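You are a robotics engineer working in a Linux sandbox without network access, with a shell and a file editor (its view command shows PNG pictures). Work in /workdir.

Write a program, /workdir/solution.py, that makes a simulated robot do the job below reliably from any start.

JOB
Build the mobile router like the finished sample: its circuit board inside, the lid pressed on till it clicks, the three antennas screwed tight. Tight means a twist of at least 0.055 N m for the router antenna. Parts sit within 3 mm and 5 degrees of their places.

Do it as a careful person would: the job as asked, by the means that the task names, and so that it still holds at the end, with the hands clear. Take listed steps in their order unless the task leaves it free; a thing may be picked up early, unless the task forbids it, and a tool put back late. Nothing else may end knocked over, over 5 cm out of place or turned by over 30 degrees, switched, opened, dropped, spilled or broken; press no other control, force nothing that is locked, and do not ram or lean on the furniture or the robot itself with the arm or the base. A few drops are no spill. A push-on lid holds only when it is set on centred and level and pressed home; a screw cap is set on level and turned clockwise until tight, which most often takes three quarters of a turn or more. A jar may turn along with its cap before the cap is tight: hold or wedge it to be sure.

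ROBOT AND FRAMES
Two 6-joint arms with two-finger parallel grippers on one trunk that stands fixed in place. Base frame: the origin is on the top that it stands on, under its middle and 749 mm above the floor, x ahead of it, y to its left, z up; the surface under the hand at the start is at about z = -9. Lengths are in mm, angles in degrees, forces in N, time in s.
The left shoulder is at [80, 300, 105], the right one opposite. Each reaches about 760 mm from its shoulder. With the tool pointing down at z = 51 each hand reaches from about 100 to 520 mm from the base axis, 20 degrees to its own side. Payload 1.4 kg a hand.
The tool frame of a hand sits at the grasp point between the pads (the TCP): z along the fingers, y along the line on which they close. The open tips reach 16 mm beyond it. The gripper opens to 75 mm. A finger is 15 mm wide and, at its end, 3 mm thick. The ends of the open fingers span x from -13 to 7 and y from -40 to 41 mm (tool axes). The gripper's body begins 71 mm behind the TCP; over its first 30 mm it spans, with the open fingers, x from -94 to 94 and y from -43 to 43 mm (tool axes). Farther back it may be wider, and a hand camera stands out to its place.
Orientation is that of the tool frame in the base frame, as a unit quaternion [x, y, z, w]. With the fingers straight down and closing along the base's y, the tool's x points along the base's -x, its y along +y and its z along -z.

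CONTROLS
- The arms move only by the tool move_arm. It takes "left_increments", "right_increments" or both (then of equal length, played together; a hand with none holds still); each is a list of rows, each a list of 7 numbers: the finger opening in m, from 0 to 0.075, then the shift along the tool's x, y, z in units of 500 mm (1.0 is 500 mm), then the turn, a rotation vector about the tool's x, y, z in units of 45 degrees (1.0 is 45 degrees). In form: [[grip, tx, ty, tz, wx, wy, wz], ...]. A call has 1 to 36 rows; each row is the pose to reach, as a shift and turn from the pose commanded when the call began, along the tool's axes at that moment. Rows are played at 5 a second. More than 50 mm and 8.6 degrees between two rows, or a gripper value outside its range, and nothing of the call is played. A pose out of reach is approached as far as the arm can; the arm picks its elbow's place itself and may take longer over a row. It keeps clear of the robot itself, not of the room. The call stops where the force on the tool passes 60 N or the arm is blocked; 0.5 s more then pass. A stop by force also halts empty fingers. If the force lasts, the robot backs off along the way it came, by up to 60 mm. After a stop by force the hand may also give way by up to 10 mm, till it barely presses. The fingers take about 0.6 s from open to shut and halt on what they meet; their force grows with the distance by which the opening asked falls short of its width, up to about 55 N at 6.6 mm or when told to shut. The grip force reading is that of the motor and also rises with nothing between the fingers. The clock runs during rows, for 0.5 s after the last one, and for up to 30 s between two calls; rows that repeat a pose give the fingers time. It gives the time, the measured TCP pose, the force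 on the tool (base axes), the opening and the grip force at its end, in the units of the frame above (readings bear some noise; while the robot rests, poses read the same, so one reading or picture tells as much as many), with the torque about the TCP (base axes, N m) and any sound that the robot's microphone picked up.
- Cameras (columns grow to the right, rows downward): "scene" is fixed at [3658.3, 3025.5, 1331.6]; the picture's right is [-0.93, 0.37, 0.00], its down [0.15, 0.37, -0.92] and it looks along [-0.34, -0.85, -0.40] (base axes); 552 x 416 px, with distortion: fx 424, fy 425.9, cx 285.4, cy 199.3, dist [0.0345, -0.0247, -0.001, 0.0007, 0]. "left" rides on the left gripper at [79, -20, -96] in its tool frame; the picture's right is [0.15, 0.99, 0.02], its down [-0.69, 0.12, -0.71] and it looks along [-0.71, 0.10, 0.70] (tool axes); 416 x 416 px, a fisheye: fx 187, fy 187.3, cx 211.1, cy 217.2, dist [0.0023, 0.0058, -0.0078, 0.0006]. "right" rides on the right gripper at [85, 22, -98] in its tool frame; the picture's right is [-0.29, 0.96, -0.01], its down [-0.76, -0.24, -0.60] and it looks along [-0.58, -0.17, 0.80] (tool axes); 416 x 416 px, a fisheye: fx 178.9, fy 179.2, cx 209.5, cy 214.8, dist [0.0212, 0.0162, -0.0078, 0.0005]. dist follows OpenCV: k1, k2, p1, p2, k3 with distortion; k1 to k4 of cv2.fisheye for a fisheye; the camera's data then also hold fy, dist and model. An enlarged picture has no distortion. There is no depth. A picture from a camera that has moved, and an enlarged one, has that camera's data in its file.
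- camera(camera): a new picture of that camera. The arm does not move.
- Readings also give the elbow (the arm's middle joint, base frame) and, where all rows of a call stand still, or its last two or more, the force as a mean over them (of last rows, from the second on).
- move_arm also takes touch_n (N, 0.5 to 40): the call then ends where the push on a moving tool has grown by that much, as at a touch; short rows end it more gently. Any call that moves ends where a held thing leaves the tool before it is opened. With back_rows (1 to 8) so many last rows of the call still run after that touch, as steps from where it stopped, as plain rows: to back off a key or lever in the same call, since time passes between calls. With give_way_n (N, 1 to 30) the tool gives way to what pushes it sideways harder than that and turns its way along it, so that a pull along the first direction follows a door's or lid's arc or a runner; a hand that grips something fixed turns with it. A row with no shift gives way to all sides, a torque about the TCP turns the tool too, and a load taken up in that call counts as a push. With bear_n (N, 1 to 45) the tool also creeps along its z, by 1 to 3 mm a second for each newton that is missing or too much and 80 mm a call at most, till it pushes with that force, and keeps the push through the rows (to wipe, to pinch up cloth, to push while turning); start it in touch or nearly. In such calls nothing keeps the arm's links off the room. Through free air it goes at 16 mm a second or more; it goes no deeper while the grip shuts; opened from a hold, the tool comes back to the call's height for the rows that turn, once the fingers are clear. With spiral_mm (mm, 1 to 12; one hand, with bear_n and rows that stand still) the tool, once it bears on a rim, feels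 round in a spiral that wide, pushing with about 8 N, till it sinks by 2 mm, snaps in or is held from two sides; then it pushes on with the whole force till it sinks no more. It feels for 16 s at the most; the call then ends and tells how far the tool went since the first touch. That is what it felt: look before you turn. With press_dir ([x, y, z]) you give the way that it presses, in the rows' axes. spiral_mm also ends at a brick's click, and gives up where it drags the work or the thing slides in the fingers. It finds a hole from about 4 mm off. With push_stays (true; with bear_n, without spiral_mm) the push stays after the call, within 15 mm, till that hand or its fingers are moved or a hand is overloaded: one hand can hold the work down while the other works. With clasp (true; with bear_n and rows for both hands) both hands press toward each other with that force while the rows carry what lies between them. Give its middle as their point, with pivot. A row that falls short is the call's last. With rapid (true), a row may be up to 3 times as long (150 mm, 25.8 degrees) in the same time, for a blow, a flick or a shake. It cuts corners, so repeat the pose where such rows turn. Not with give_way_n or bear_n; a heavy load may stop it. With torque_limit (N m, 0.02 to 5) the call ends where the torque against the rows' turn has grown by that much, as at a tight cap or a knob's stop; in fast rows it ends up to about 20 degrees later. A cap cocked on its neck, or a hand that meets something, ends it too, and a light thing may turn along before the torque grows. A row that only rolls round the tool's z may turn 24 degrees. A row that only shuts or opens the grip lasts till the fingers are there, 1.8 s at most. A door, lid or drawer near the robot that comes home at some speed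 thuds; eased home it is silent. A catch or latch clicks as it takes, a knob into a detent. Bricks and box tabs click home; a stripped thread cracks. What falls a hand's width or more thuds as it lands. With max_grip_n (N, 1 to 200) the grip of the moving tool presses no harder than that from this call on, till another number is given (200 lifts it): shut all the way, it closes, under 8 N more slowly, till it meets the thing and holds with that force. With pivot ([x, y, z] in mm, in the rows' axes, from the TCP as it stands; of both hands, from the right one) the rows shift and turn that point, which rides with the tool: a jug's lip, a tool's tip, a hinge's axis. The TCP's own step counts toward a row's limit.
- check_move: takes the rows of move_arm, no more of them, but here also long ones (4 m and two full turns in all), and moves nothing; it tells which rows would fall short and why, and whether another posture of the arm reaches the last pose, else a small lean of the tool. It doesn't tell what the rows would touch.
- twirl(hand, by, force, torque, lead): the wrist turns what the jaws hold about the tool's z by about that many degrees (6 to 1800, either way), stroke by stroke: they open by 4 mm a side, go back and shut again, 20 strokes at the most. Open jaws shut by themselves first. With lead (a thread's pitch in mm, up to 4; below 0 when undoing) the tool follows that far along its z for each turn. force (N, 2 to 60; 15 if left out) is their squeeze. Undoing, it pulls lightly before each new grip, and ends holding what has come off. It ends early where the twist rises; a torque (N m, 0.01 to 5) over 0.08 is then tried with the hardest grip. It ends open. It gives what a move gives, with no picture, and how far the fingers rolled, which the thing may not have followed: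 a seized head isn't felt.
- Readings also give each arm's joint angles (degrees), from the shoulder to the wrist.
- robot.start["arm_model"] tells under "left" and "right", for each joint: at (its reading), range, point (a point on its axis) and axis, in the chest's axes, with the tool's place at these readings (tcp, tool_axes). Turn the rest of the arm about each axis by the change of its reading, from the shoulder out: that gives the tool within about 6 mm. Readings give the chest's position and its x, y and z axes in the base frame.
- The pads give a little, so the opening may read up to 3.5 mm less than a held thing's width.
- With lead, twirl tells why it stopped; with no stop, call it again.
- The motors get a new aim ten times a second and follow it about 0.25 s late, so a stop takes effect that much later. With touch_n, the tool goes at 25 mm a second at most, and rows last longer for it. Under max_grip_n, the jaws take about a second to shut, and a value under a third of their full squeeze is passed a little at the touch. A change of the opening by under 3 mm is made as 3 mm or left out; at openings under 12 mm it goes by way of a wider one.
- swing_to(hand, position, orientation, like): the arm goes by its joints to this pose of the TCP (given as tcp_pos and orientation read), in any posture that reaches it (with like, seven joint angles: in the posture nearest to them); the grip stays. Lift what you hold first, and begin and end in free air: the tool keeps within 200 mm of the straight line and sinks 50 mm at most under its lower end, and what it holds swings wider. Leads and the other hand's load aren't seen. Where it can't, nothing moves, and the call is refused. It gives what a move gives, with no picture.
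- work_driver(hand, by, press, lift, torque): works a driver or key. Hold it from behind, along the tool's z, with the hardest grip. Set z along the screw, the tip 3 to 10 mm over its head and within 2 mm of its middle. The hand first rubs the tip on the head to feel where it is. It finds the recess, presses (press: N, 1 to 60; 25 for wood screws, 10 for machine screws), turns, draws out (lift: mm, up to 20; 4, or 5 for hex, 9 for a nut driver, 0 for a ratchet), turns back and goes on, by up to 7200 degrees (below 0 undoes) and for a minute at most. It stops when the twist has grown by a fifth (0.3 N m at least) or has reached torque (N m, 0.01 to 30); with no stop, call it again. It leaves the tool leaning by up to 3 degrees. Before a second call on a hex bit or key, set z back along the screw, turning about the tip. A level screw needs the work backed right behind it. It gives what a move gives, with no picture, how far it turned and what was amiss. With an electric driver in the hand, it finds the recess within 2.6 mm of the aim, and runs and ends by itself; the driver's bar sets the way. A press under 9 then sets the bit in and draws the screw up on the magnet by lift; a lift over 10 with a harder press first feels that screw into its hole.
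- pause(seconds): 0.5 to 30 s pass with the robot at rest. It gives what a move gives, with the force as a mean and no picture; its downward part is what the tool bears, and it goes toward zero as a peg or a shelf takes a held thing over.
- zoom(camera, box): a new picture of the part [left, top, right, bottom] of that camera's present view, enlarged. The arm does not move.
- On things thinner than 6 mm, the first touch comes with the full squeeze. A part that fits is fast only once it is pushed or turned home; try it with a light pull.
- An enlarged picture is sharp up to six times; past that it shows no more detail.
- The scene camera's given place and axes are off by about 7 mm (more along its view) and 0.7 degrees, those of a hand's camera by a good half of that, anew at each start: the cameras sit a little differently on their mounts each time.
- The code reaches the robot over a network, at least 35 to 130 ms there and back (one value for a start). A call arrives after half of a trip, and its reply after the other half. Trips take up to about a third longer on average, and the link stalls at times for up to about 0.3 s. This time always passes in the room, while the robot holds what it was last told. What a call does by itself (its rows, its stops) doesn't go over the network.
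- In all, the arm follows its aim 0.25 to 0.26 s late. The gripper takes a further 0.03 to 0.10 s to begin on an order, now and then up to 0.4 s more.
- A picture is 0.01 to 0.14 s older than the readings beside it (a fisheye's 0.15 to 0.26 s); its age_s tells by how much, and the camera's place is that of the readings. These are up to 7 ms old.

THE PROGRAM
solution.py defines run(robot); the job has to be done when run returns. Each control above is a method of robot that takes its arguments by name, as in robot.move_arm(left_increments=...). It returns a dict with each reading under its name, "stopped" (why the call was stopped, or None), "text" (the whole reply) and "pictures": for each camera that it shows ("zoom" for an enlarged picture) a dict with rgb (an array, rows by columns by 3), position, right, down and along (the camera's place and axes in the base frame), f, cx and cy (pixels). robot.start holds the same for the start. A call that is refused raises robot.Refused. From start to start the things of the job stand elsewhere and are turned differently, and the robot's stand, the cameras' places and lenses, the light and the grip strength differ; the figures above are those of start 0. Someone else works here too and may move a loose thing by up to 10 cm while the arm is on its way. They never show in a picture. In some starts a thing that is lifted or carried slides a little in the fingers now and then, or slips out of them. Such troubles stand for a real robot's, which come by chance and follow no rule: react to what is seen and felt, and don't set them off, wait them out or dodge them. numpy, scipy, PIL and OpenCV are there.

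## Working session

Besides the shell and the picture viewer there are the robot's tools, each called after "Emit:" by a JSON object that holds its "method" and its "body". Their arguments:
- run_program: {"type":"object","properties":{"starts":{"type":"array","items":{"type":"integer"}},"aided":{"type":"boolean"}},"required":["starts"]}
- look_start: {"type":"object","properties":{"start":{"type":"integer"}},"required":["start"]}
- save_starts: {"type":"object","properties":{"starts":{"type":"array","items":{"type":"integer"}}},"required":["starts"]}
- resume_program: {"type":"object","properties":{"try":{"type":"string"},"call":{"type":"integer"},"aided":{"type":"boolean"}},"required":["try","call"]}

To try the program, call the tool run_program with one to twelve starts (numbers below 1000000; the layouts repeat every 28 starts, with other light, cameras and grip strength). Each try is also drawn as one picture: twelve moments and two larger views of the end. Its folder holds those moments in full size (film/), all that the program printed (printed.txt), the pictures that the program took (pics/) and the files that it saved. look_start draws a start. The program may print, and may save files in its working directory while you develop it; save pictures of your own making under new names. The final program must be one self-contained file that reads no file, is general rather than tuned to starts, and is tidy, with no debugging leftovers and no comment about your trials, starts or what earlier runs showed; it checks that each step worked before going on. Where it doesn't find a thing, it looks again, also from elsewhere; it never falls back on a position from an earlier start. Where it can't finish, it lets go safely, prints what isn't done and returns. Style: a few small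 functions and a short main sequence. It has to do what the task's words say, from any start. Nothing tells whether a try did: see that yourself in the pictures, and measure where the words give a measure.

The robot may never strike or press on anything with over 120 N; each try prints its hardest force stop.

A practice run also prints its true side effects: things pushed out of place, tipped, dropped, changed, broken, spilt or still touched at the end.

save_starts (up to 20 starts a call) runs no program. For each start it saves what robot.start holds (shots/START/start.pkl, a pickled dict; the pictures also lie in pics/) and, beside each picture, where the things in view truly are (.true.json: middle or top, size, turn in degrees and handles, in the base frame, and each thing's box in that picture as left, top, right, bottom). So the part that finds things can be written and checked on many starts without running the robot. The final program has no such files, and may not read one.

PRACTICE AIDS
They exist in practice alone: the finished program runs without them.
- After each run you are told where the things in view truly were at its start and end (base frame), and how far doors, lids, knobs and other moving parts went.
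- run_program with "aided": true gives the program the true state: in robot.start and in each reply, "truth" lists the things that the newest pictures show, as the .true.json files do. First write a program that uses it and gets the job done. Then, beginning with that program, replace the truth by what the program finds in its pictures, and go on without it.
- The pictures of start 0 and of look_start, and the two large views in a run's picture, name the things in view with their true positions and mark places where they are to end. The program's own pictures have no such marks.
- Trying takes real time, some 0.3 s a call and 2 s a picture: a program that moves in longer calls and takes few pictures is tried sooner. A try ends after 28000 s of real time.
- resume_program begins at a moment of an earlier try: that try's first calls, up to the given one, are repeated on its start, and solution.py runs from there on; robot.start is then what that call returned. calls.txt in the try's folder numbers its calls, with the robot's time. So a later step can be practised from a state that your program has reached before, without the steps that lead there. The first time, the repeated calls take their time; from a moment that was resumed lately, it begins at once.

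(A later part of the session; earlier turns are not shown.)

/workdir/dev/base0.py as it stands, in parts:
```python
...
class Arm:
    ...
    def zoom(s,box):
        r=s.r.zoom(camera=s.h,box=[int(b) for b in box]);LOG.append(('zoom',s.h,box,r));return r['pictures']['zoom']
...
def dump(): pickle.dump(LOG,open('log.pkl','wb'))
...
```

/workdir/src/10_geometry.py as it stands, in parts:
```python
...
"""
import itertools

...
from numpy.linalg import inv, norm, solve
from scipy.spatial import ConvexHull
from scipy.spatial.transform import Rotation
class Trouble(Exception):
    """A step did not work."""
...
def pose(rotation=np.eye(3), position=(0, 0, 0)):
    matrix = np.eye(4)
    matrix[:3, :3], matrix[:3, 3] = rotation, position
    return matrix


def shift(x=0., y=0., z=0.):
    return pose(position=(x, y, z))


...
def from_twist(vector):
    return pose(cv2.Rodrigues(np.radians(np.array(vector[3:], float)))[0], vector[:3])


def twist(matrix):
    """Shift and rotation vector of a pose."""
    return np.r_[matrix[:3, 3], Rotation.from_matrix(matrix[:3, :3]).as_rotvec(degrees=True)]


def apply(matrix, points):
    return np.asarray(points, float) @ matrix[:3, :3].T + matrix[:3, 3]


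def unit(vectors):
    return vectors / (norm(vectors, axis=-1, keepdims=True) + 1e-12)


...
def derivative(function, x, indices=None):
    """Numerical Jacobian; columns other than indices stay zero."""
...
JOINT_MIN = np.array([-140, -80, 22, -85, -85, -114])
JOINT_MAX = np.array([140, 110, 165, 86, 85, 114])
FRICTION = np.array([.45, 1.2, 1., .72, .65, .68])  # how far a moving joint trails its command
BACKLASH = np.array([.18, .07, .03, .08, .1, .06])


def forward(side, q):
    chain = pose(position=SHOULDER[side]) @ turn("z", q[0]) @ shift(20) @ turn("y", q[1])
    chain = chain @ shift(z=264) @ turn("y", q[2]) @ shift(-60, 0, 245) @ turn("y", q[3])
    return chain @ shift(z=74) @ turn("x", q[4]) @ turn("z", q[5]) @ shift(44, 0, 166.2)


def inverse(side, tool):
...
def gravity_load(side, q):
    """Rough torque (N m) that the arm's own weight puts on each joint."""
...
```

```bash
cd /workdir && cat > src/20_shapes.py <<'EOF'


# ---------------------------------------------------------------- outline models

class Shape:
    """Points on a solid's edges, and its convex pieces, which hide what lies behind them."""

    def __init__(self, edges=(), hulls=()):
        self.edges = np.reshape(edges, (-1, 5, 3))  # point, direction, two face normals, colour key
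        self.hulls = list(hulls)

    def __add__(self, other):
        return Shape(np.r_[self.edges, other.edges], self.hulls + other.hulls)

    def moved(self, matrix):
        edges = self.edges.copy()
        edges[:, 0], edges[:, 1:4] = apply(matrix, edges[:, 0]), unit(edges[:, 1:4] @ matrix[:3, :3].T)
        hulls = [planes @ inv(matrix) for planes in self.hulls]
        return Shape(edges, [planes / norm(planes[:, :3], axis=1, keepdims=True) for planes in hulls])


def joined(shapes):
    return sum(shapes, Shape())


def rectangle(x, y, length, width, z):
    return np.array([[x + a * length / 2, y + b * width / 2, z] for a, b in ((-1, -1), (1, -1), (1, 1), (-1, 1))])


def loft(rings, key, hole=False, solid=True, gap=3.):
    """The solid (or the hole) between stacked polygons, with an edge point every gap mm."""
    rings = np.array(rings, float)
    following = np.roll(rings, -1, 1)
    sides = unit(np.cross(following[:-1] - rings[:-1], rings[1:] - rings[:-1])) * (-1 if hole else 1)
    top = np.broadcast_to([0., 0, 1], rings[:1].shape)
    faces = np.r_[-top, sides, top]
    segments = [(rings[i, j], following[i, j], faces[i, j], faces[i + 1, j]) for i, j in np.ndindex(rings.shape[:2])]
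    segments += [(rings[i, j], rings[i + 1, j], sides[i, j - 1], sides[i, j]) for i, j in np.ndindex(sides.shape[:2])
                 if rings[i + 1, j, 2] - rings[i, j, 2] > gap]
    edges = []
    for a, b, first, second in segments:
        count = max(1, int(norm(b - a) / gap))
        edges += [(a + (b - a) * (k + .5) / count, unit(b - a), first, second, key) for k in range(count)]
    if hole or not solid:
        return Shape(edges)
    return Shape(edges, [np.unique(ConvexHull(rings.reshape(-1, 3)).equations.round(4), axis=0)])


def box(x, y, length, width, low, high, key, **options):
    return loft([rectangle(x, y, length, width, z) for z in (low, high)], key, **options)


def mark(x, y, length, width, z, key, **options):
    return box(x, y, length, width, z, z + .01, key, solid=False, **options)


def rod(x, y, profile, key, corners=16, **options):
    angles = np.arange(corners) * 2 * np.pi / corners
    rings = [np.c_[x + radius * np.cos(angles), y + radius * np.sin(angles), [z] * corners] for radius, z in profile]
    return loft(rings, key, **options)


# Colour keys: weights on log RGB that come out higher inside an edge than outside it.
LIGHT, GREEN, GREY = np.array([.2, .35, .45]), np.array([-1., 1, 0]), np.array([-1, .3, .7])
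BRASS, WOOD, BLACK = np.array([.8, .5, -1]), np.array([.3, .4, .3]), np.array([-1.2, 0, .7])

STUDS = [(-42, 14), (0, 14), (42, 14)]
SOCKETS = [(-45, 0), (0, 0), (45, 0)]
SHELL = joined([box(0, 0, 124, 58, 0, 10, GREY, solid=False), mark(0, 0, 118, 52, 10, -LIGHT)])
PINS = joined(rod(x, y, [(3, 4), (3, 36.5), (2, 38.5)], BRASS) for x, y in STUDS)
BOARD = joined([box(0, 0, 112, 46, 0, 1.8, GREEN), box(0, -8, 28, 22, 1.8, 17, .5 * LIGHT - .7 * GREEN),
                box(-39, -8, 22, 20, 1.8, 5.5, -GREEN)]
               + [rod(x, y, [(4, 0), (4, 1.8)], GREEN, 12, hole=True) for x, y in STUDS]
               + [box(x, y, 9, 7, 1.8, 3.3, (.2, -1, 0)) for x in (28.6, 43.6) for y in (-2.5, -14.5)])
LID = joined([box(0, 0, 124, 58, 0, 18, LIGHT)]
             + [rod(x, y, [(4, 16), (4, 18)], LIGHT, 12, hole=True) for x, y in STUDS]
             + [mark(15 + 5 * i, -12, 2, 18, 18, -LIGHT, gap=6) for i in range(8)]
             + [mark(x, -18, 4, 4, 18, (-1, .3, 0), gap=2) for x in (-50, -41, -32)])
HOLDER = box(0, 0, 130, 40, 0, 24, WOOD)
ANTENNA = rod(0, 0, [(7, 11), (7, 71), (5.3, 81.5)], BLACK, 24, gap=2)


def finger(sign):
    sections = (-40, 7, -53, 2.5, 19.6), (-11.5, 7, -28.8, .75, 7.7), (0, 6.8, -18.5, 0, 5.7), (16, 6.9, -4, -.1, 2.9)
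    shape = loft([rectangle((front + back) / 2, sign * (inner + outer) / 2, front - back, outer - inner, z)
                  for z, front, back, inner, outer in sections], (-1, 0, .9), gap=1.5)
    return Shape(shape.edges[shape.edges[:, 0, 2] > -39.9], shape.hulls)


FINGERS = {sign: finger(sign) for sign in (-1, 1)}


def fingers(opening):
    return joined(shape.moved(shift(y=sign * opening / 2)) for sign, shape in FINGERS.items())
EOF
cat > src/30_fitting.py <<'EOF'


# ---------------------------------------------------------------- fitting outlines to pictures

Fit = namedtuple("Fit", "pose score points covariance")


def project(picture, points):
    """Pixels of points given in the camera's frame."""
    focal, centre = np.array([picture["f"], picture.get("fy", picture["f"])]), (picture["cx"], picture["cy"])
    if picture.get("model") != "fisheye":
        return centre + focal * points[..., :2] / points[..., 2:].clip(1)
    radius = norm(points[..., :2], axis=-1, keepdims=True) + 1e-9
    angle = np.arctan2(radius, points[..., 2:]).clip(0, 1.4)
    return centre + focal * points[..., :2] / radius * angle * np.polyval([*picture["dist"][::-1], 1], angle**2)


def in_frame(picture, pixels):
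    if picture.get("model") == "fisheye":
        return norm(pixels - 207.5, axis=-1) < 200
    return (abs(pixels - 207.5) < 203).all(-1)


def sample(image, pixels):
    pixels = pixels.astype("f4")
    return cv2.remap(image, pixels[..., 0], pixels[..., 1], cv2.INTER_LINEAR, borderMode=cv2.BORDER_REPLICATE)


def hidden(points, eye, hulls):
    result = np.zeros(len(points), bool)
    for planes in hulls:
        rate = (eye - points) @ planes[:, :3].T + 1e-9
        crossing = -(points @ planes[:, :3].T + planes[:, 3] + .25) / rate
        result |= np.where(rate < 0, crossing, 0).max(1).clip(0) < np.where(rate > 0, crossing, 1).min(1)
    return result


class Outline:
    """What one picture should show of a shape at a given pose in the camera's frame."""

    def __init__(self, picture, shape, at, blockers=()):
        self.picture, self.at = picture, at
        eye, edges = inv(at)[:3, 3], shape.edges
        facing = np.einsum("nij,nj->ni", edges[:, 2:4], eye - edges[:, 0])
        edges = edges[facing.prod(1) < 0]
        points = apply(at, edges[:, 0])
        covered = hidden(edges[:, 0], eye, shape.hulls) | hidden(points, np.zeros(3), blockers)
        self.edges = edges[in_frame(picture, project(picture, points)) & ~covered]
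        self.share = len(self.edges) / max(len(edges), 1)
        self.pixels = project(picture, apply(at, self.edges[:, 0]))
        self.along = unit(self.flow(self.edges[:, 1]))
        self.outward = self.along[:, ::-1] * [1, -1]
        self.outward *= np.sign((self.flow(self.edges[:, 2] + self.edges[:, 3]) * self.outward).sum(1))[:, None]
        motions = [*np.eye(3), *(np.cross(np.radians(axis), self.edges[:, 0]) for axis in np.eye(3))]
        self.jacobian = np.stack([(self.flow(motion) * self.outward).sum(1) for motion in motions], 1)

    def flow(self, motion):
        return (project(self.picture, apply(self.at, self.edges[:, 0] + .01 * motion)) - self.pixels) * 100

    def profiles(self, reach):
        """Keyed contrast and plain sharpness across each edge point, out to reach pixels either way."""
        line = self.pixels[:, None] + np.arange(-reach - 2, reach + 3)[:, None] * self.outward[:, None]
        colour = np.mean([sample(self.picture["soft"], line + k * self.along[:, None]) for k in (-1, 0, 1)], 0)
        keyed = (np.log(colour + 12) * self.edges[:, None, 4]).sum(2)
        return keyed[:, :-4] - keyed[:, 4:], norm(colour[:, 1:-3] - colour[:, 3:-1], axis=2)

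    def offsets(self, reach):
        """How far out the picture has each edge point, and how clear it is (0 to 1)."""
        contrast, sharpness = self.profiles(reach + 1)
        before, here, after = sharpness[:, :-2], sharpness[:, 1:-1], sharpness[:, 2:]
        contrast = np.where((here >= before) & (here > after), contrast[:, 1:-1], 0).clip(0)
        steps = np.arange(-reach, reach + 1)
        best = np.arange(len(here)), ((contrast * here)**.33 * np.exp(-.5 * (steps / reach)**2)).argmax(1)
        fraction = (before - after)[best] / ((before - 2 * here + after)[best] - 1e-9)
        return steps[best[1]] + fraction.clip(-1, 1) / 2, ((contrast[best] - .04) / .1).clip(0, 1)


def sweep(picture, shape, at, spans, blockers=()):
    """The best pose on a grid that spans so much either way in each of the six freedoms."""
    outline = Outline(picture, shape, at, blockers)
    if len(outline.edges) < 12:
        return at
    axes = [np.linspace(-span, span, 2 * int(span / step) + 1) if span >= step else [0]
            for span, step in zip(spans, (1.5, 1.5, 4, 3, 3, 2))]
    grid = np.stack(np.meshgrid(*axes), -1).reshape(-1, 6)
    moves = grid @ outline.jacobian[::2].T
    reach = int(abs(moves).max()) + 2
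    width = 2 * int(abs(outline.jacobian[:, :2]).mean() * 1.5) + 3
    contrast = outline.profiles(reach)[0][::2].clip(0, .25)
    contrast = cv2.blur(cv2.dilate(contrast, np.ones((1, width))), (width, 1))
    scores = contrast[np.arange(len(contrast)), (moves + reach + .5).astype(int)].sum(1)
    return at @ from_twist(grid[scores.argmax()])


def fit(picture, shape, at, doubt, blockers=(), reaches=(10, 8, 6, 4, 3, 2, 2)):
    """Draws a shape onto the picture's edges; doubt is how far off it may be in each freedom."""
    start, prior = at, np.diag(1 / np.square(doubt))
    for reach in reaches:
        outline = Outline(picture, shape, at, blockers)
        if len(outline.edges) < 12:
            return Fit(start, 0., 0, inv(prior))
        (offsets, clarity), jacobian, step = outline.offsets(reach), outline.jacobian, np.zeros(6)
        pull = prior @ twist(inv(at) @ start)
        for spread in reach * np.array([.44, .44, .22, .22, .22, .22]):
            weight = clarity / (1 + ((offsets - jacobian @ step) / spread)**2)**2 / (8 * spread**2)
            information = jacobian.T @ (jacobian * weight[:, None]) + prior
            step = solve(information, jacobian.T @ (weight * offsets) + pull)
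        at = at @ from_twist(step)
    matched = clarity * (abs(offsets - jacobian @ step) < 1.2)
    return Fit(at, matched.mean(), matched.sum(), inv(information))
EOF
sed -i 's/^import itertools$/import itertools\nfrom collections import namedtuple/' src/10_geometry.py; cat runs/010_start16/printed.txt | tail -24 | cut -c1-200
```

```text
touch stopped in row 17 (right hand): the force on the tool changed by as much as was asked; the commanded pose now lies on the row's line, as far along as the tool got 177.5 [-1.2  1.2 48.1 -0.1 -0.7
after touch offset [ 0.04  0.64 -0.26  0.54  0.1  -0.49] dead [0.36 1.   0.75 0.81 0.55 0.54]
bear 10 None 190.3 [-1.2  0.3 48.4 -0.5 -0.6 -0. ] [-0.7, -0.9, 12.4] ["right joints allow a turn about the tool's z of: [120.0, -130.0]"]
bear 25 None 193.4 [-1.2  0.4 48.7 -0.5 -0.6 -0. ] [-0.3, -0.3, 25.9] ["right joints allow a turn about the tool's z of: [120.0, -130.0]"]
bear 44 None 196.3 [ 1.8  0.6 52.5 -0.4  0.4 -0. ] [-3.7, -1.5, 46.5] ["right joints allow a turn about the tool's z of: [120.0, -130.0]"]
after bear offset [  0.35   3.49   6.87 -12.79   0.88   0.35] dead [ 0.36  0.49 -0.29  1.79  0.64  0.48]
z 20 None 203.4 [-0.3 -0.1 14.5 -0.2 -0.2 -0.1] [0.2, -0.2, 1.6] ["right joints allow a turn about the tool's z of: [120.0, -130.0]"]
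      [ 0.12  0.51  0.79 -1.13  0.2   0.26]
z 40 None 204.4 [ 0.5 -0.5 33.3 -0.2 -0.3 -0.1] [-0.2, -0.4, 1.1] ["right joints allow a turn about the tool's z of: [120.0, -130.0]"]
      [ 0.16  0.98  0.59 -1.29  0.17  0.31]
z 45 None 205.4 [-1.  -0.2 38.6 -0.4 -0.6 -0.1] [-0.4, -1.2, 1.9] ["right joints allow a turn about the tool's z of: [120.0, -130.0]"]
      [ 0.22  1.04  0.52 -0.9   0.31  0.37]
z 50 None 206.4 [-1.4  0.  43.6 -0.2 -0.6 -0.1] [0.3, -0.2, 2.2] ["right joints allow a turn about the tool's z of: [120.0, -130.0]"]
      [ 0.11  0.96  0.62 -0.94  0.2   0.25]
z 55 None 207.4 [-1.4 -0.3 47.9 -0.1 -0.5 -0.1] [0.6, -0.7, 4.2] ["right joints allow a turn about the tool's z of: [120.0, -130.0]"]
      [ 0.12  0.94  0.8  -1.24  0.12  0.27]
z 60 None 208.4 [-1.4 -0.2 48.  -0.1 -0.5 -0.1] [0.6, -0.5, 7.5] ["right joints allow a turn about the tool's z of: [120.0, -130.0]"]
      [ 0.1   1.48  1.42 -2.4   0.12  0.25]
z 70 None 209.4 [-1.5 -0.2 48.3 -0.1 -0.5 -0.1] [0.9, -0.2, 16.7] ["right joints allow a turn about the tool's z of: [120.0, -130.0]"]
      [ 0.11  2.61  2.6  -4.71  0.12  0.26]
z 80 None 210.3 [-1.3 -0.  49.1 -0.2 -0.4 -0.1] [0.9, -0.3, 25.7] ["right joints allow a turn about the tool's z of: [120.0, -130.0]"]
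      [ 0.08  3.75  3.65 -7.01  0.14  0.23]
z 90 None 211.3 [ 1.1 -0.2 51.7 -0.2  0.3 -0.1] [1.8, -0.7, 31.7] ["right joints allow a turn about the tool's z of: [120.0, -130.0]"]
      [ 0.12  4.68  4.38 -9.37  0.19  0.27]
```

```bash
cd /workdir && python3 - <<'EOF'
import re
s=open('src/10_geometry.py').read()
s=s.replace("BACKLASH = np.array([.18, .07, .03, .08, .1, .06])\n","BACKLASH = np.array([.18, .07, .03, .08, .1, .06])\nSTIFFNESS = np.array([1.45, 1.45, 1.45, .17, .17, .17])  # N m a degree\n")
open('src/10_geometry.py','w').write(s)
EOF
cat > src/40_belief.py <<'EOF'


# ---------------------------------------------------------------- what is known, and how well

class Belief:
    """A Kalman filter over the arms' errors, the parts' places and size, and the table's height."""

    def __init__(self):
        self.x, self.covariance = np.zeros(0), np.zeros((0, 0))
        self.scale, self.table = self.add([1, -4.5], [.04, 4])

    def add(self, means, doubts):
        self.x = np.r_[self.x, means]
        self.covariance = block_diag(self.covariance, np.diag(np.square(doubts)))
        return np.arange(len(self.x) - len(means), len(self.x))

    def loosen(self, indices, doubts):
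        self.covariance[indices, indices] += np.square(doubts)

    def forget(self, indices, means, doubts):
        self.x[indices] = means
        self.covariance[indices] = self.covariance[:, indices] = 0
        self.loosen(indices, doubts)

    def doubt(self, predict):
        """How far off a predicted pose may be in each of its freedoms."""
        back = inv(predict(self.x))
        jacobian = derivative(lambda x: twist(back @ predict(x)), self.x)
        return np.sqrt(np.diag(jacobian @ self.covariance @ jacobian.T))

    def update(self, predict, found, limit=40):
        """Takes in a fitted pose, unless it is too great a surprise."""
        back, x = inv(found.pose), self.x
        noise = found.covariance / 2 + np.diag(np.square([.1, .1, .25, .15, .15, .1]))
        for _ in range(3):
            jacobian = derivative(lambda state: twist(back @ predict(state)), x)
            surprise = jacobian @ (x - self.x) - twist(back @ predict(x))
            weight = inv(jacobian @ self.covariance @ jacobian.T + noise)
            gain = self.covariance @ jacobian.T @ weight
            x = self.x + gain @ surprise
        if surprise @ weight @ surprise > limit:
            return False
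        kept = np.eye(len(x)) - gain @ jacobian
        self.x, self.covariance = x, kept @ self.covariance @ kept.T + gain @ noise @ gain.T
        return True

    def sized(self, x=None):
        """The matrix that takes a part's model to its real size."""
        return pose(np.eye(3) * (self.x if x is None else x)[self.scale])
EOF
cat > src/50_arm.py <<'EOF'


# ---------------------------------------------------------------- one arm

class Arm:
    """Moves a hand to true poses, making up for the joints' offsets, sag, backlash and friction."""

    def __init__(self, robot, side, belief):
        self.robot, self.side, self.belief = robot, side, belief
        self.offsets = belief.add([0] * 6, [2.2] * 6)
        self.sag = belief.add([0, .13, .15, 1, 1, 0], [0, .15, .15, .4, .4, 0])
        self.jitter = belief.add([0] * 6, [.05] * 6)
        self.bracket = belief.add([0] * 6, [3, 3, 3, .35, .35, .35])
        self.lens = robot.start["pictures"][side]
        axes = Rotation.from_matrix(np.transpose([self.lens[key] for key in ("right", "down", "along")]))
        self.aim = self.motors_in(robot.start)
        self.mount = inv(forward(side, self.aim)) @ pose(axes.as_matrix(), self.lens["position"])
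        self.grip, self.load, self.heard = 75., None, ""
        self.read(robot.start)

    def motors_in(self, reply):
        rotation = Rotation.from_quat(reply[self.side + "_orientation"]).as_matrix()
        return inverse(self.side, pose(rotation, reply[self.side + "_tcp_pos"]))

    def read(self, reply):
        self.reply, self.motors, self.width = reply, self.motors_in(reply), reply[self.side + "_width"]
        self.q = self.motors - BACKLASH * ((self.aim - self.motors) / (.8 * FRICTION)).clip(-1, 1)
        self.weight = gravity_load(self.side, self.q)
        self.heard += reply["text"]
        self.belief.forget(self.jitter, 0, .05)
        self.belief.loosen(self.offsets, .008)

    def tool(self, x=None):
        x = self.belief.x if x is None else x
        return forward(self.side, self.q + x[self.offsets] + x[self.jitter] + x[self.sag] * self.weight)

    def eye(self, x=None):
        """The camera's pose in the tool frame."""
        return self.mount @ from_twist((self.belief.x if x is None else x)[self.bracket])

    def error_at(self, q):
        return self.belief.x[self.offsets] + self.belief.x[self.sag] * gravity_load(self.side, q)

    def joints_for(self, tool):
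        q = inverse(self.side, tool)
        return q - self.error_at(q - self.belief.x[self.offsets])

    def tool_at(self, q):
        return forward(self.side, q + self.error_at(q))

    def slack(self, tool):
        """Degrees that the tightest joint has left at this pose; below zero it is out of reach."""
        q = self.joints_for(tool)
        return np.minimum(q - JOINT_MIN, JOINT_MAX - q).min()

    def play(self, aims, **options):
        """Commands these joint angles, one row each."""
        for first in range(0, len(aims), 18):
            back, part = inv(forward(self.side, self.aim)), aims[first:first + 18]
            rows = [[self.grip / 1000, *(twist(back @ forward(self.side, aim)) / ROW_UNITS).tolist()] for aim in part]
            reply = self.robot.move_arm(**{self.side + "_increments": rows}, **options)
            self.aim = np.array(part[-1])
            self.read(reply)
            if reply["stopped"] or "out of reach" in reply["text"]:
                self.regain()
                raise Trouble(f"the {self.side} arm stopped short: {reply['stopped'] or 'out of reach'}")

    def regain(self):
        """Makes the present pose the commanded one, after a call that left the command unknown."""
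        here = forward(self.side, self.motors)
        self.aim = self.motors
        self.read(self.robot.swing_to(hand=self.side, position=here[:3, 3].tolist(),
                                      orientation=Rotation.from_matrix(here[:3, :3]).as_quat().tolist()))

    def follow(self, path, speed=1., rest=2):
        """Goes through these joint angles, leading each moving joint by its friction."""
        aims, last = [], self.q
        for q in path:
            move = twist(inv(forward(self.side, last)) @ forward(self.side, q))
            count = int(max(norm(move[:3]) / 30, norm(move[3:]) / 5.5, abs(q - last).max() / 5) / speed) + 1
            lead = .9 * (FRICTION + BACKLASH) * ((q - last) / .08).clip(-1, 1)
            aims += [last + (q - last) * (k + 1) / count + lead for k in range(count)]
            last = q
        self.play(aims + aims[-1:] * rest)

    def glide(self, goal, **options):
        """Goes to a pose in a straight line."""
        start = self.tool()
        move, bias = twist(inv(start) @ goal), self.q - self.joints_for(start)
        shares = np.linspace(0, 1, int(norm(move[:3]) / 8) + 2)[1:]
        self.follow([self.joints_for(start @ from_twist(move * share)) + bias for share in shares], **options)

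    def nudge(self, goal, point):
        """One small step that brings a point of the tool nearer to where it would be at the goal."""
        error = inverse(self.side, self.tool()) - self.q

        def miss(q):
            return twist(inv(goal @ point) @ forward(self.side, q + error) @ point) / [.2, .2, 1, .6, .6, .25]
        jacobian = derivative(miss, self.q)
        step = -solve(jacobian.T @ jacobian + np.diag([8, 16, 16, 1, 1, 1]), jacobian.T @ miss(self.q))
        way = np.sign(step) * (abs(step) > .06)
        lead = np.maximum((self.aim - self.q) * way, .85 * (FRICTION + BACKLASH))
        self.play([np.where(way, self.q + .8 * step + way * lead, self.aim)] * 2)

    def bearing(self, newtons, point, q=None):
        """The command that makes a point of the tool bear straight down with this force."""
        q = self.q if q is None else q
        lever = np.degrees(derivative(lambda angles: (forward(self.side, angles) @ point)[2:3, 3], q)[0])
        return q - newtons * lever / 1000 / STIFFNESS

    def ramp(self, aim, rows, rest=1):
        self.play([*np.linspace(self.aim, aim, rows + 1)[1:], *[aim] * rest])

    def set_grip(self, opening, force=200):
        self.grip = float(opening)
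        self.play([self.aim] * 2, max_grip_n=force)

    def picture(self, points=None, margin=0):
        """The whole fisheye view, or an enlarged one of these points of the camera's frame."""
        if points is None:
            picture = self.robot.camera(camera=self.side)["pictures"][self.side]
        else:
            pixels = project(self.lens, points).clip(20, 396)
            low, high = pixels.min(0) - margin, pixels.max(0) + margin
            half = np.clip((high - low).max() / 2, 32, 140)
            middle = ((low + high) / 2).clip(half, 416 - half)
            corners = [int(value) for value in (*(middle - half), *(middle + half))]
            picture = self.robot.zoom(camera=self.side, box=corners)["pictures"]["zoom"]
        return dict(picture, soft=cv2.GaussianBlur(picture["rgb"].astype("f4"), (0, 0), .7))
EOF
python3 - <<'EOF'
s=open('/workdir/src/10_geometry.py').read()
s=s.replace("from scipy.spatial import ConvexHull","from scipy.linalg import block_diag\nfrom scipy.spatial import ConvexHull")
s=s.replace("# N m a degree\n","# N m a degree\nROW_UNITS = np.array([500, 500, 500, 45, 45, 45])\n")
open('/workdir/src/10_geometry.py','w').write(s)
EOF
cat > dev/e8.py <<'EOF'

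import pickle
VIEWS=[(0,-8,90,85,0,0),(38,-8,90,85,0,0),(62,-8,90,85,0,-25),(65,-25,110,85,0,0),(15,-25,110,85,0,0)]
def run(robot):
    B=Belief();arms=[Arm(robot,s,B) for s in('left','right')];LOG=[];TR={}
    mir=lambda A,q:np.array(q,float)*([-1,1,1,1,-1,-1] if A.side=='left' else 1)
    cam=robot.camera
    def note(r):
        for t in r.get('truth',[]):
            if t['name']!='router antenna': TR[t['name']]=t
    note(robot.start)
    try:
        for A in arms:
            A.follow([np.r_[A.q[0],-8,90,85,0,0]])
        for A in arms:
            for v in VIEWS:
                A.follow([mir(A,v)],rest=3);r=robot.camera(camera=A.side);note(r)
                LOG.append(dict(kind='view',side=A.side,q=A.q,pic=r['pictures'][A.side],truth=r.get('truth')))
            A.follow([mir(A,(-20,-25,125,80,0,0))])
            for g in (20,75):
                A.set_grip(g);A.play([A.aim]);P=fingers(g).edges[:,0]
                p=A.picture(apply(inv(A.eye()),P[P[:,2]>-25]),10);p.pop('soft')
                LOG.append(dict(kind='fing',side=A.side,q=A.q,pic=p,width=A.width))
    finally: pickle.dump(dict(log=LOG,truth=TR,start=robot.start),open('log.pkl','wb'))
EOF
cat src/*.py dev/e8.py > solution.py; python3 -c "exec(open('solution.py').read())"
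```

```text
(no output)
```

Emit:
{"method": "run_program", "body": {"starts": [0,1,2,3,4,5,6,7,8,9], "aided": true}}

```text
start 0: the program ran to its end; ended at 47 s after 36 calls; force stops 0; side effects: none; picture: runs/013_start0/film.png
truly, at the start (base frame, mm): router bottom shell middle [111.0, -151.0, 11.0], turned 12.0 degrees; router circuit board middle [277.0, -19.0, 0.0], turned 51.0 degrees; router lid middle [420.0, -294.0, 1.0], turned -87.0 degrees; antenna holder middle [207.0, 168.0, 4.0], turned -123.0 degrees
truly, at the end (base frame, mm): router bottom shell middle [111.0, -151.0, 11.0], turned 12.0 degrees; router circuit board middle [277.0, -19.0, 0.0], turned 51.0 degrees; router lid middle [420.0, -294.0, 1.0], turned -87.0 degrees; router antenna middle [232.0, 206.0, 37.0], turned 3.0 degrees; router antenna middle [207.0, 168.0, 37.0], turned 66.0 degrees; router antenna middle [183.0, 130.0, 37.0], turned -19.0 degrees; antenna holder middle [207.0, 168.0, 4.0], turned -123.0 degrees

start 1: the program ran to its end; ended at 45 s after 36 calls; force stops 0; side effects: none; picture: runs/013_start1/film.png
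truly, at the start (base frame, mm): router bottom shell middle [348.0, 45.0, 20.0], turned 139.0 degrees; router circuit board middle [213.0, -168.0, 9.0], turned -164.0 degrees; router lid middle [408.0, -130.0, 9.0], turned -40.0 degrees
truly, at the end (base frame, mm): router bottom shell middle [348.0, 45.0, 20.0], turned 139.0 degrees; router circuit board middle [213.0, -168.0, 9.0], turned -164.0 degrees; router lid middle [408.0, -130.0, 9.0], turned -40.0 degrees; router antenna middle [78.0, 128.0, 46.0], turned 85.0 degrees; router antenna middle [86.0, 83.0, 46.0], turned -98.0 degrees; router antenna middle [94.0, 37.0, 46.0], turned 124.0 degrees; antenna holder middle [86.0, 83.0, 12.0], turned -80.0 degrees

start 2: the program ran to its end; ended at 45 s after 36 calls; force stops 0; side effects: none; picture: runs/013_start2/film.png
truly, at the start (base frame, mm): router bottom shell middle [200.0, -226.0, 19.0], turned 110.0 degrees; router circuit board middle [333.0, -19.0, 8.0], turned 96.0 degrees; router lid middle [384.0, -216.0, 8.0], turned -159.0 degrees
truly, at the end (base frame, mm): router bottom shell middle [200.0, -226.0, 19.0], turned 110.0 degrees; router circuit board middle [333.0, -19.0, 8.0], turned 96.0 degrees; router lid middle [384.0, -216.0, 8.0], turned -159.0 degrees; router antenna middle [228.0, 146.0, 46.0], turned -165.0 degrees; router antenna middle [234.0, 99.0, 46.0], turned 18.0 degrees; router antenna middle [241.0, 52.0, 46.0], turned -155.0 degrees; antenna holder middle [234.0, 99.0, 11.0], turned -82.0 degrees

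start 3: the program ran to its end; ended at 46 s after 36 calls; force stops 0; side effects: none; picture: runs/013_start3/film.png
truly, at the start (base frame, mm): router bottom shell middle [129.0, 92.0, 17.0], turned 54.0 degrees; router circuit board middle [269.0, 58.0, 6.0], turned 50.0 degrees; router lid middle [335.0, -229.0, 6.0], turned 140.0 degrees; router antenna middle [303.0, 312.0, 43.0], turned 30.0 degrees; router antenna middle [318.0, 269.0, 43.0], turned 162.0 degrees; router antenna middle [334.0, 226.0, 43.0], turned 159.0 degrees; antenna holder middle [318.0, 269.0, 9.0], turned -70.0 degrees
truly, at the end (base frame, mm): router bottom shell middle [129.0, 92.0, 17.0], turned 54.0 degrees; router circuit board middle [269.0, 58.0, 6.0], turned 50.0 degrees; router lid middle [335.0, -229.0, 6.0], turned 140.0 degrees; router antenna middle [303.0, 312.0, 43.0], turned 30.0 degrees; router antenna middle [318.0, 269.0, 43.0], turned 162.0 degrees; router antenna middle [334.0, 226.0, 43.0], turned 159.0 degrees; antenna holder middle [318.0, 269.0, 9.0], turned -70.0 degrees

start 4: the program ran to its end; ended at 46 s after 36 calls; force stops 0; side effects: none; picture: runs/013_start4/film.png
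truly, at the start (base frame, mm): router bottom shell middle [215.0, -62.0, 11.0], turned -148.0 degrees; router circuit board middle [419.0, 71.0, 0.0], turned -16.0 degrees; router lid middle [392.0, -306.0, 1.0], turned -129.0 degrees; router antenna middle [175.0, 68.0, 37.0], turned -176.0 degrees; antenna holder middle [146.0, 102.0, 4.0], turned -49.0 degrees
truly, at the end (base frame, mm): router bottom shell middle [215.0, -62.0, 11.0], turned -148.0 degrees; router circuit board middle [419.0, 71.0, 0.0], turned -16.0 degrees; router lid middle [392.0, -306.0, 1.0], turned -129.0 degrees; router antenna middle [117.0, 137.0, 37.0], turned 134.0 degrees; router antenna middle [146.0, 102.0, 37.0], turned -98.0 degrees; router antenna middle [175.0, 68.0, 37.0], turned -176.0 degrees; antenna holder middle [146.0, 102.0, 4.0], turned -49.0 degrees

start 5: the program ran to its end; ended at 44 s after 36 calls; force stops 0; side effects: none; picture: runs/013_start5/film.png
truly, at the start (base frame, mm): router bottom shell middle [269.0, 72.0, 16.0], turned -166.0 degrees; router circuit board middle [166.0, -30.0, 5.0], turned -98.0 degrees; router lid middle [303.0, -87.0, 6.0], turned 105.0 degrees
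truly, at the end (base frame, mm): router bottom shell middle [269.0, 72.0, 16.0], turned -166.0 degrees; router circuit board middle [166.0, -30.0, 5.0], turned -98.0 degrees; router lid middle [303.0, -87.0, 6.0], turned 105.0 degrees; router antenna middle [89.0, 149.0, 40.0], turned -2.0 degrees; router antenna middle [80.0, 107.0, 40.0], turned -115.0 degrees; router antenna middle [71.0, 65.0, 40.0], turned -50.0 degrees; antenna holder middle [80.0, 107.0, 8.0], turned -102.0 degrees

start 6: the program ran to its end; ended at 45 s after 36 calls; force stops 0; side effects: none; picture: runs/013_start6/film.png
truly, at the start (base frame, mm): router bottom shell middle [322.0, -76.0, 11.0], turned -55.0 degrees; router circuit board middle [204.0, -193.0, 0.0], turned 175.0 degrees; router antenna middle [268.0, 125.0, 36.0], turned -126.0 degrees; router antenna middle [298.0, 92.0, 36.0], turned -177.0 degrees; router antenna middle [328.0, 60.0, 36.0], turned -14.0 degrees; antenna holder middle [298.0, 92.0, 4.0], turned -47.0 degrees
truly, at the end (base frame, mm): router bottom shell middle [322.0, -76.0, 11.0], turned -55.0 degrees; router circuit board middle [204.0, -193.0, 0.0], turned 175.0 degrees; router lid middle [168.0, -54.0, 1.0], turned -67.0 degrees; router antenna middle [268.0, 125.0, 36.0], turned -126.0 degrees; router antenna middle [298.0, 92.0, 36.0], turned -177.0 degrees; router antenna middle [328.0, 60.0, 36.0], turned -14.0 degrees; antenna holder middle [298.0, 92.0, 4.0], turned -47.0 degrees

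start 7: the program ran to its end; ended at 47 s after 36 calls; force stops 0; side effects: none; picture: runs/013_start7/film.png
truly, at the start (base frame, mm): router bottom shell middle [323.0, -31.0, 16.0], turned -179.0 degrees; router circuit board middle [359.0, -259.0, 5.0], turned -39.0 degrees; router lid middle [101.0, -125.0, 5.0], turned -163.0 degrees; router antenna middle [225.0, 133.0, 41.0], turned -27.0 degrees; router antenna middle [256.0, 101.0, 41.0], turned 100.0 degrees; router antenna middle [288.0, 69.0, 41.0], turned -148.0 degrees; antenna holder middle [256.0, 101.0, 8.0], turned -46.0 degrees
truly, at the end (base frame, mm): router bottom shell middle [323.0, -31.0, 16.0], turned -179.0 degrees; router circuit board middle [359.0, -259.0, 5.0], turned -39.0 degrees; router lid middle [101.0, -125.0, 5.0], turned -163.0 degrees; router antenna middle [225.0, 133.0, 41.0], turned -27.0 degrees; router antenna middle [256.0, 101.0, 41.0], turned 100.0 degrees; router antenna middle [288.0, 69.0, 41.0], turned -148.0 degrees; antenna holder middle [256.0, 101.0, 8.0], turned -46.0 degrees

start 8: the program ran to its end; ended at 46 s after 36 calls; force stops 0; side effects: none; picture: runs/013_start8/film.png
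truly, at the start (base frame, mm): router bottom shell middle [312.0, -144.0, 19.0], turned -79.0 degrees; router circuit board middle [347.0, -269.0, 8.0], turned 45.0 degrees; router lid middle [158.0, -94.0, 8.0], turned -56.0 degrees; router antenna middle [263.0, 159.0, 45.0], turned 163.0 degrees; router antenna middle [274.0, 115.0, 45.0], turned -68.0 degrees; router antenna middle [284.0, 71.0, 45.0], turned -52.0 degrees; antenna holder middle [274.0, 115.0, 11.0], turned -77.0 degrees
truly, at the end (base frame, mm): router bottom shell middle [312.0, -144.0, 19.0], turned -79.0 degrees; router circuit board middle [347.0, -269.0, 8.0], turned 45.0 degrees; router lid middle [158.0, -94.0, 8.0], turned -56.0 degrees; router antenna middle [263.0, 159.0, 45.0], turned 163.0 degrees; router antenna middle [274.0, 115.0, 45.0], turned -68.0 degrees; router antenna middle [284.0, 71.0, 45.0], turned -52.0 degrees; antenna holder middle [274.0, 115.0, 11.0], turned -77.0 degrees

start 9: the program ran to its end; ended at 45 s after 36 calls; force stops 0; side effects: none; picture: runs/013_start9/film.png
truly, at the start (base frame, mm): router bottom shell middle [299.0, -229.0, 10.0], turned 173.0 degrees; router lid middle [252.0, -50.0, 0.0], turned 86.0 degrees
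truly, at the end (base frame, mm): router bottom shell middle [299.0, -229.0, 10.0], turned 173.0 degrees; router circuit board middle [79.0, -164.0, 0.0], turned -31.0 degrees; router lid middle [252.0, -50.0, 0.0], turned 86.0 degrees; router antenna middle [91.0, 44.0, 35.0], turned 45.0 degrees; antenna holder middle [91.0, 1.0, 3.0], turned -91.0 degrees
```

Emit:
{"method": "run_program", "body": {"starts": [10,11,12,13,14,15,16,17,18], "aided": true}}

```text
start 10: the program ran to its end; ended at 44 s after 36 calls; force stops 0; side effects: none; picture: runs/014_start10/film.png
truly, at the start (base frame, mm): router bottom shell middle [349.0, 9.0, 20.0], turned -124.0 degrees; router circuit board middle [319.0, -205.0, 8.0], turned -149.0 degrees; router lid middle [165.0, -97.0, 9.0], turned 142.0 degrees; antenna holder middle [230.0, 81.0, 12.0], turned -57.0 degrees
truly, at the end (base frame, mm): router bottom shell middle [349.0, 9.0, 20.0], turned -124.0 degrees; router circuit board middle [319.0, -205.0, 8.0], turned -149.0 degrees; router lid middle [165.0, -97.0, 9.0], turned 142.0 degrees; router antenna middle [203.0, 122.0, 47.0], turned 150.0 degrees; router antenna middle [230.0, 81.0, 47.0], turned 7.0 degrees; router antenna middle [256.0, 41.0, 47.0], turned 100.0 degrees; antenna holder middle [230.0, 81.0, 12.0], turned -57.0 degrees

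start 11: the program ran to its end; ended at 44 s after 36 calls; force stops 0; side effects: none; picture: runs/014_start11/film.png
truly, at the start (base frame, mm): router bottom shell middle [319.0, -8.0, 18.0], turned -168.0 degrees; router circuit board middle [323.0, -164.0, 7.0], turned -100.0 degrees; router lid middle [148.0, -3.0, 8.0], turned 84.0 degrees; router antenna middle [275.0, 180.0, 43.0], turned 36.0 degrees; antenna holder middle [245.0, 147.0, 11.0], turned -133.0 degrees
truly, at the end (base frame, mm): router bottom shell middle [319.0, -8.0, 18.0], turned -168.0 degrees; router circuit board middle [323.0, -164.0, 7.0], turned -100.0 degrees; router lid middle [148.0, -3.0, 8.0], turned 84.0 degrees; router antenna middle [275.0, 180.0, 43.0], turned 36.0 degrees; router antenna middle [245.0, 147.0, 43.0], turned -30.0 degrees; router antenna middle [215.0, 115.0, 43.0], turned -106.0 degrees; antenna holder middle [245.0, 147.0, 11.0], turned -133.0 degrees

start 12: the program ran to its end; ended at 46 s after 36 calls; force stops 0; side effects: none; picture: runs/014_start12/film.png
truly, at the start (base frame, mm): router bottom shell middle [161.0, 222.0, 18.0], turned -98.0 degrees; router circuit board middle [282.0, -86.0, 7.0], turned -129.0 degrees; router lid middle [351.0, 168.0, 8.0], turned -28.0 degrees; router antenna middle [463.0, 360.0, 45.0], turned 132.0 degrees; router antenna middle [443.0, 319.0, 45.0], turned -38.0 degrees; router antenna middle [422.0, 278.0, 45.0], turned 68.0 degrees; antenna holder middle [443.0, 319.0, 11.0], turned -117.0 degrees
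truly, at the end (base frame, mm): router bottom shell middle [161.0, 222.0, 18.0], turned -98.0 degrees; router circuit board middle [282.0, -86.0, 7.0], turned -129.0 degrees; router lid middle [351.0, 168.0, 8.0], turned -28.0 degrees; router antenna middle [443.0, 319.0, 45.0], turned -38.0 degrees; router antenna middle [422.0, 278.0, 45.0], turned 68.0 degrees; antenna holder middle [443.0, 319.0, 11.0], turned -117.0 degrees

start 13: the program ran to its end; ended at 44 s after 36 calls; force stops 0; side effects: none; picture: runs/014_start13/film.png
truly, at the start (base frame, mm): router bottom shell middle [165.0, -44.0, 13.0], turned 159.0 degrees; router circuit board middle [317.0, 52.0, 1.0], turned -4.0 degrees; router lid middle [238.0, -182.0, 1.0], turned 169.0 degrees; antenna holder middle [164.0, 133.0, 5.0], turned -109.0 degrees
truly, at the end (base frame, mm): router bottom shell middle [165.0, -44.0, 13.0], turned 159.0 degrees; router circuit board middle [317.0, 52.0, 1.0], turned -4.0 degrees; router lid middle [238.0, -182.0, 1.0], turned 169.0 degrees; router antenna middle [180.0, 178.0, 40.0], turned -149.0 degrees; router antenna middle [164.0, 133.0, 40.0], turned 80.0 degrees; router antenna middle [149.0, 88.0, 40.0], turned 165.0 degrees; antenna holder middle [164.0, 133.0, 5.0], turned -109.0 degrees

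start 14: the program ran to its end; ended at 44 s after 36 calls; force stops 0; side effects: none; picture: runs/014_start14/film.png
truly, at the start (base frame, mm): router bottom shell middle [245.0, -64.0, 19.0], turned 135.0 degrees; router circuit board middle [295.0, -306.0, 8.0], turned 5.0 degrees; router lid middle [438.0, -32.0, 8.0], turned 119.0 degrees
truly, at the end (base frame, mm): router bottom shell middle [245.0, -64.0, 19.0], turned 135.0 degrees; router circuit board middle [295.0, -306.0, 8.0], turned 5.0 degrees; router lid middle [438.0, -32.0, 8.0], turned 119.0 degrees; router antenna middle [189.0, 145.0, 44.0], turned -93.0 degrees; router antenna middle [205.0, 104.0, 44.0], turned 174.0 degrees; router antenna middle [221.0, 63.0, 44.0], turned 174.0 degrees; antenna holder middle [205.0, 104.0, 11.0], turned -69.0 degrees

start 15: the program ran to its end; ended at 46 s after 36 calls; force stops 0; side effects: none; picture: runs/014_start15/film.png
truly, at the start (base frame, mm): router bottom shell middle [346.0, -31.0, 14.0], turned -1.0 degrees; router circuit board middle [312.0, -209.0, 3.0], turned 25.0 degrees; router lid middle [138.0, -29.0, 4.0], turned 72.0 degrees; router antenna middle [309.0, 173.0, 40.0], turned -70.0 degrees; router antenna middle [272.0, 145.0, 40.0], turned -67.0 degrees; router antenna middle [236.0, 117.0, 40.0], turned 111.0 degrees; antenna holder middle [272.0, 145.0, 7.0], turned -142.0 degrees
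truly, at the end (base frame, mm): router bottom shell middle [346.0, -31.0, 14.0], turned -1.0 degrees; router circuit board middle [312.0, -209.0, 3.0], turned 25.0 degrees; router lid middle [138.0, -29.0, 4.0], turned 72.0 degrees; router antenna middle [309.0, 173.0, 40.0], turned -70.0 degrees; router antenna middle [272.0, 145.0, 40.0], turned -67.0 degrees; router antenna middle [236.0, 117.0, 40.0], turned 111.0 degrees; antenna holder middle [272.0, 145.0, 7.0], turned -142.0 degrees

start 16: the program ran to its end; ended at 45 s after 36 calls; force stops 0; side effects: none; picture: runs/014_start16/film.png
truly, at the start (base frame, mm): router bottom shell middle [194.0, -105.0, 15.0], turned 107.0 degrees; router circuit board middle [382.0, -285.0, 4.0], turned -85.0 degrees; router lid middle [373.0, -23.0, 5.0], turned -114.0 degrees; router antenna middle [142.0, 175.0, 40.0], turned 134.0 degrees; router antenna middle [167.0, 138.0, 40.0], turned 34.0 degrees; router antenna middle [191.0, 102.0, 40.0], turned 61.0 degrees; antenna holder middle [167.0, 138.0, 8.0], turned -56.0 degrees
truly, at the end (base frame, mm): router bottom shell middle [194.0, -105.0, 15.0], turned 107.0 degrees; router circuit board middle [382.0, -285.0, 4.0], turned -85.0 degrees; router lid middle [373.0, -23.0, 5.0], turned -114.0 degrees; router antenna middle [142.0, 175.0, 40.0], turned 134.0 degrees; router antenna middle [167.0, 138.0, 40.0], turned 34.0 degrees; router antenna middle [191.0, 102.0, 40.0], turned 61.0 degrees; antenna holder middle [167.0, 138.0, 8.0], turned -56.0 degrees

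start 17: the program ran to its end; ended at 45 s after 36 calls; force stops 0; side effects: none; picture: runs/014_start17/film.png
truly, at the start (base frame, mm): 
truly, at the end (base frame, mm): router bottom shell middle [369.0, -104.0, 14.0], turned -109.0 degrees; router circuit board middle [180.0, -334.0, 2.0], turned -111.0 degrees; router lid middle [169.0, -110.0, 3.0], turned 107.0 degrees; router antenna middle [202.0, 97.0, 40.0], turned 57.0 degrees; router antenna middle [174.0, 61.0, 40.0], turned 137.0 degrees; router antenna middle [146.0, 24.0, 40.0], turned 55.0 degrees; antenna holder middle [174.0, 61.0, 6.0], turned -127.0 degrees

start 18: the program ran to its end; ended at 46 s after 36 calls; force stops 0; side effects: none; picture: runs/014_start18/film.png
truly, at the start (base frame, mm): router bottom shell middle [208.0, -13.0, 19.0], turned 7.0 degrees; router circuit board middle [315.0, -181.0, 7.0], turned -122.0 degrees; router lid middle [173.0, -173.0, 8.0], turned -32.0 degrees; router antenna middle [271.0, 255.0, 46.0], turned -159.0 degrees; router antenna middle [277.0, 207.0, 46.0], turned -48.0 degrees; router antenna middle [284.0, 160.0, 46.0], turned -26.0 degrees; antenna holder middle [277.0, 207.0, 11.0], turned -83.0 degrees
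truly, at the end (base frame, mm): router bottom shell middle [208.0, -13.0, 19.0], turned 7.0 degrees; router circuit board middle [315.0, -181.0, 7.0], turned -122.0 degrees; router lid middle [173.0, -173.0, 8.0], turned -32.0 degrees; router antenna middle [271.0, 255.0, 46.0], turned -159.0 degrees; router antenna middle [277.0, 207.0, 46.0], turned -48.0 degrees; router antenna middle [284.0, 160.0, 46.0], turned -26.0 degrees; antenna holder middle [277.0, 207.0, 11.0], turned -83.0 degrees
```

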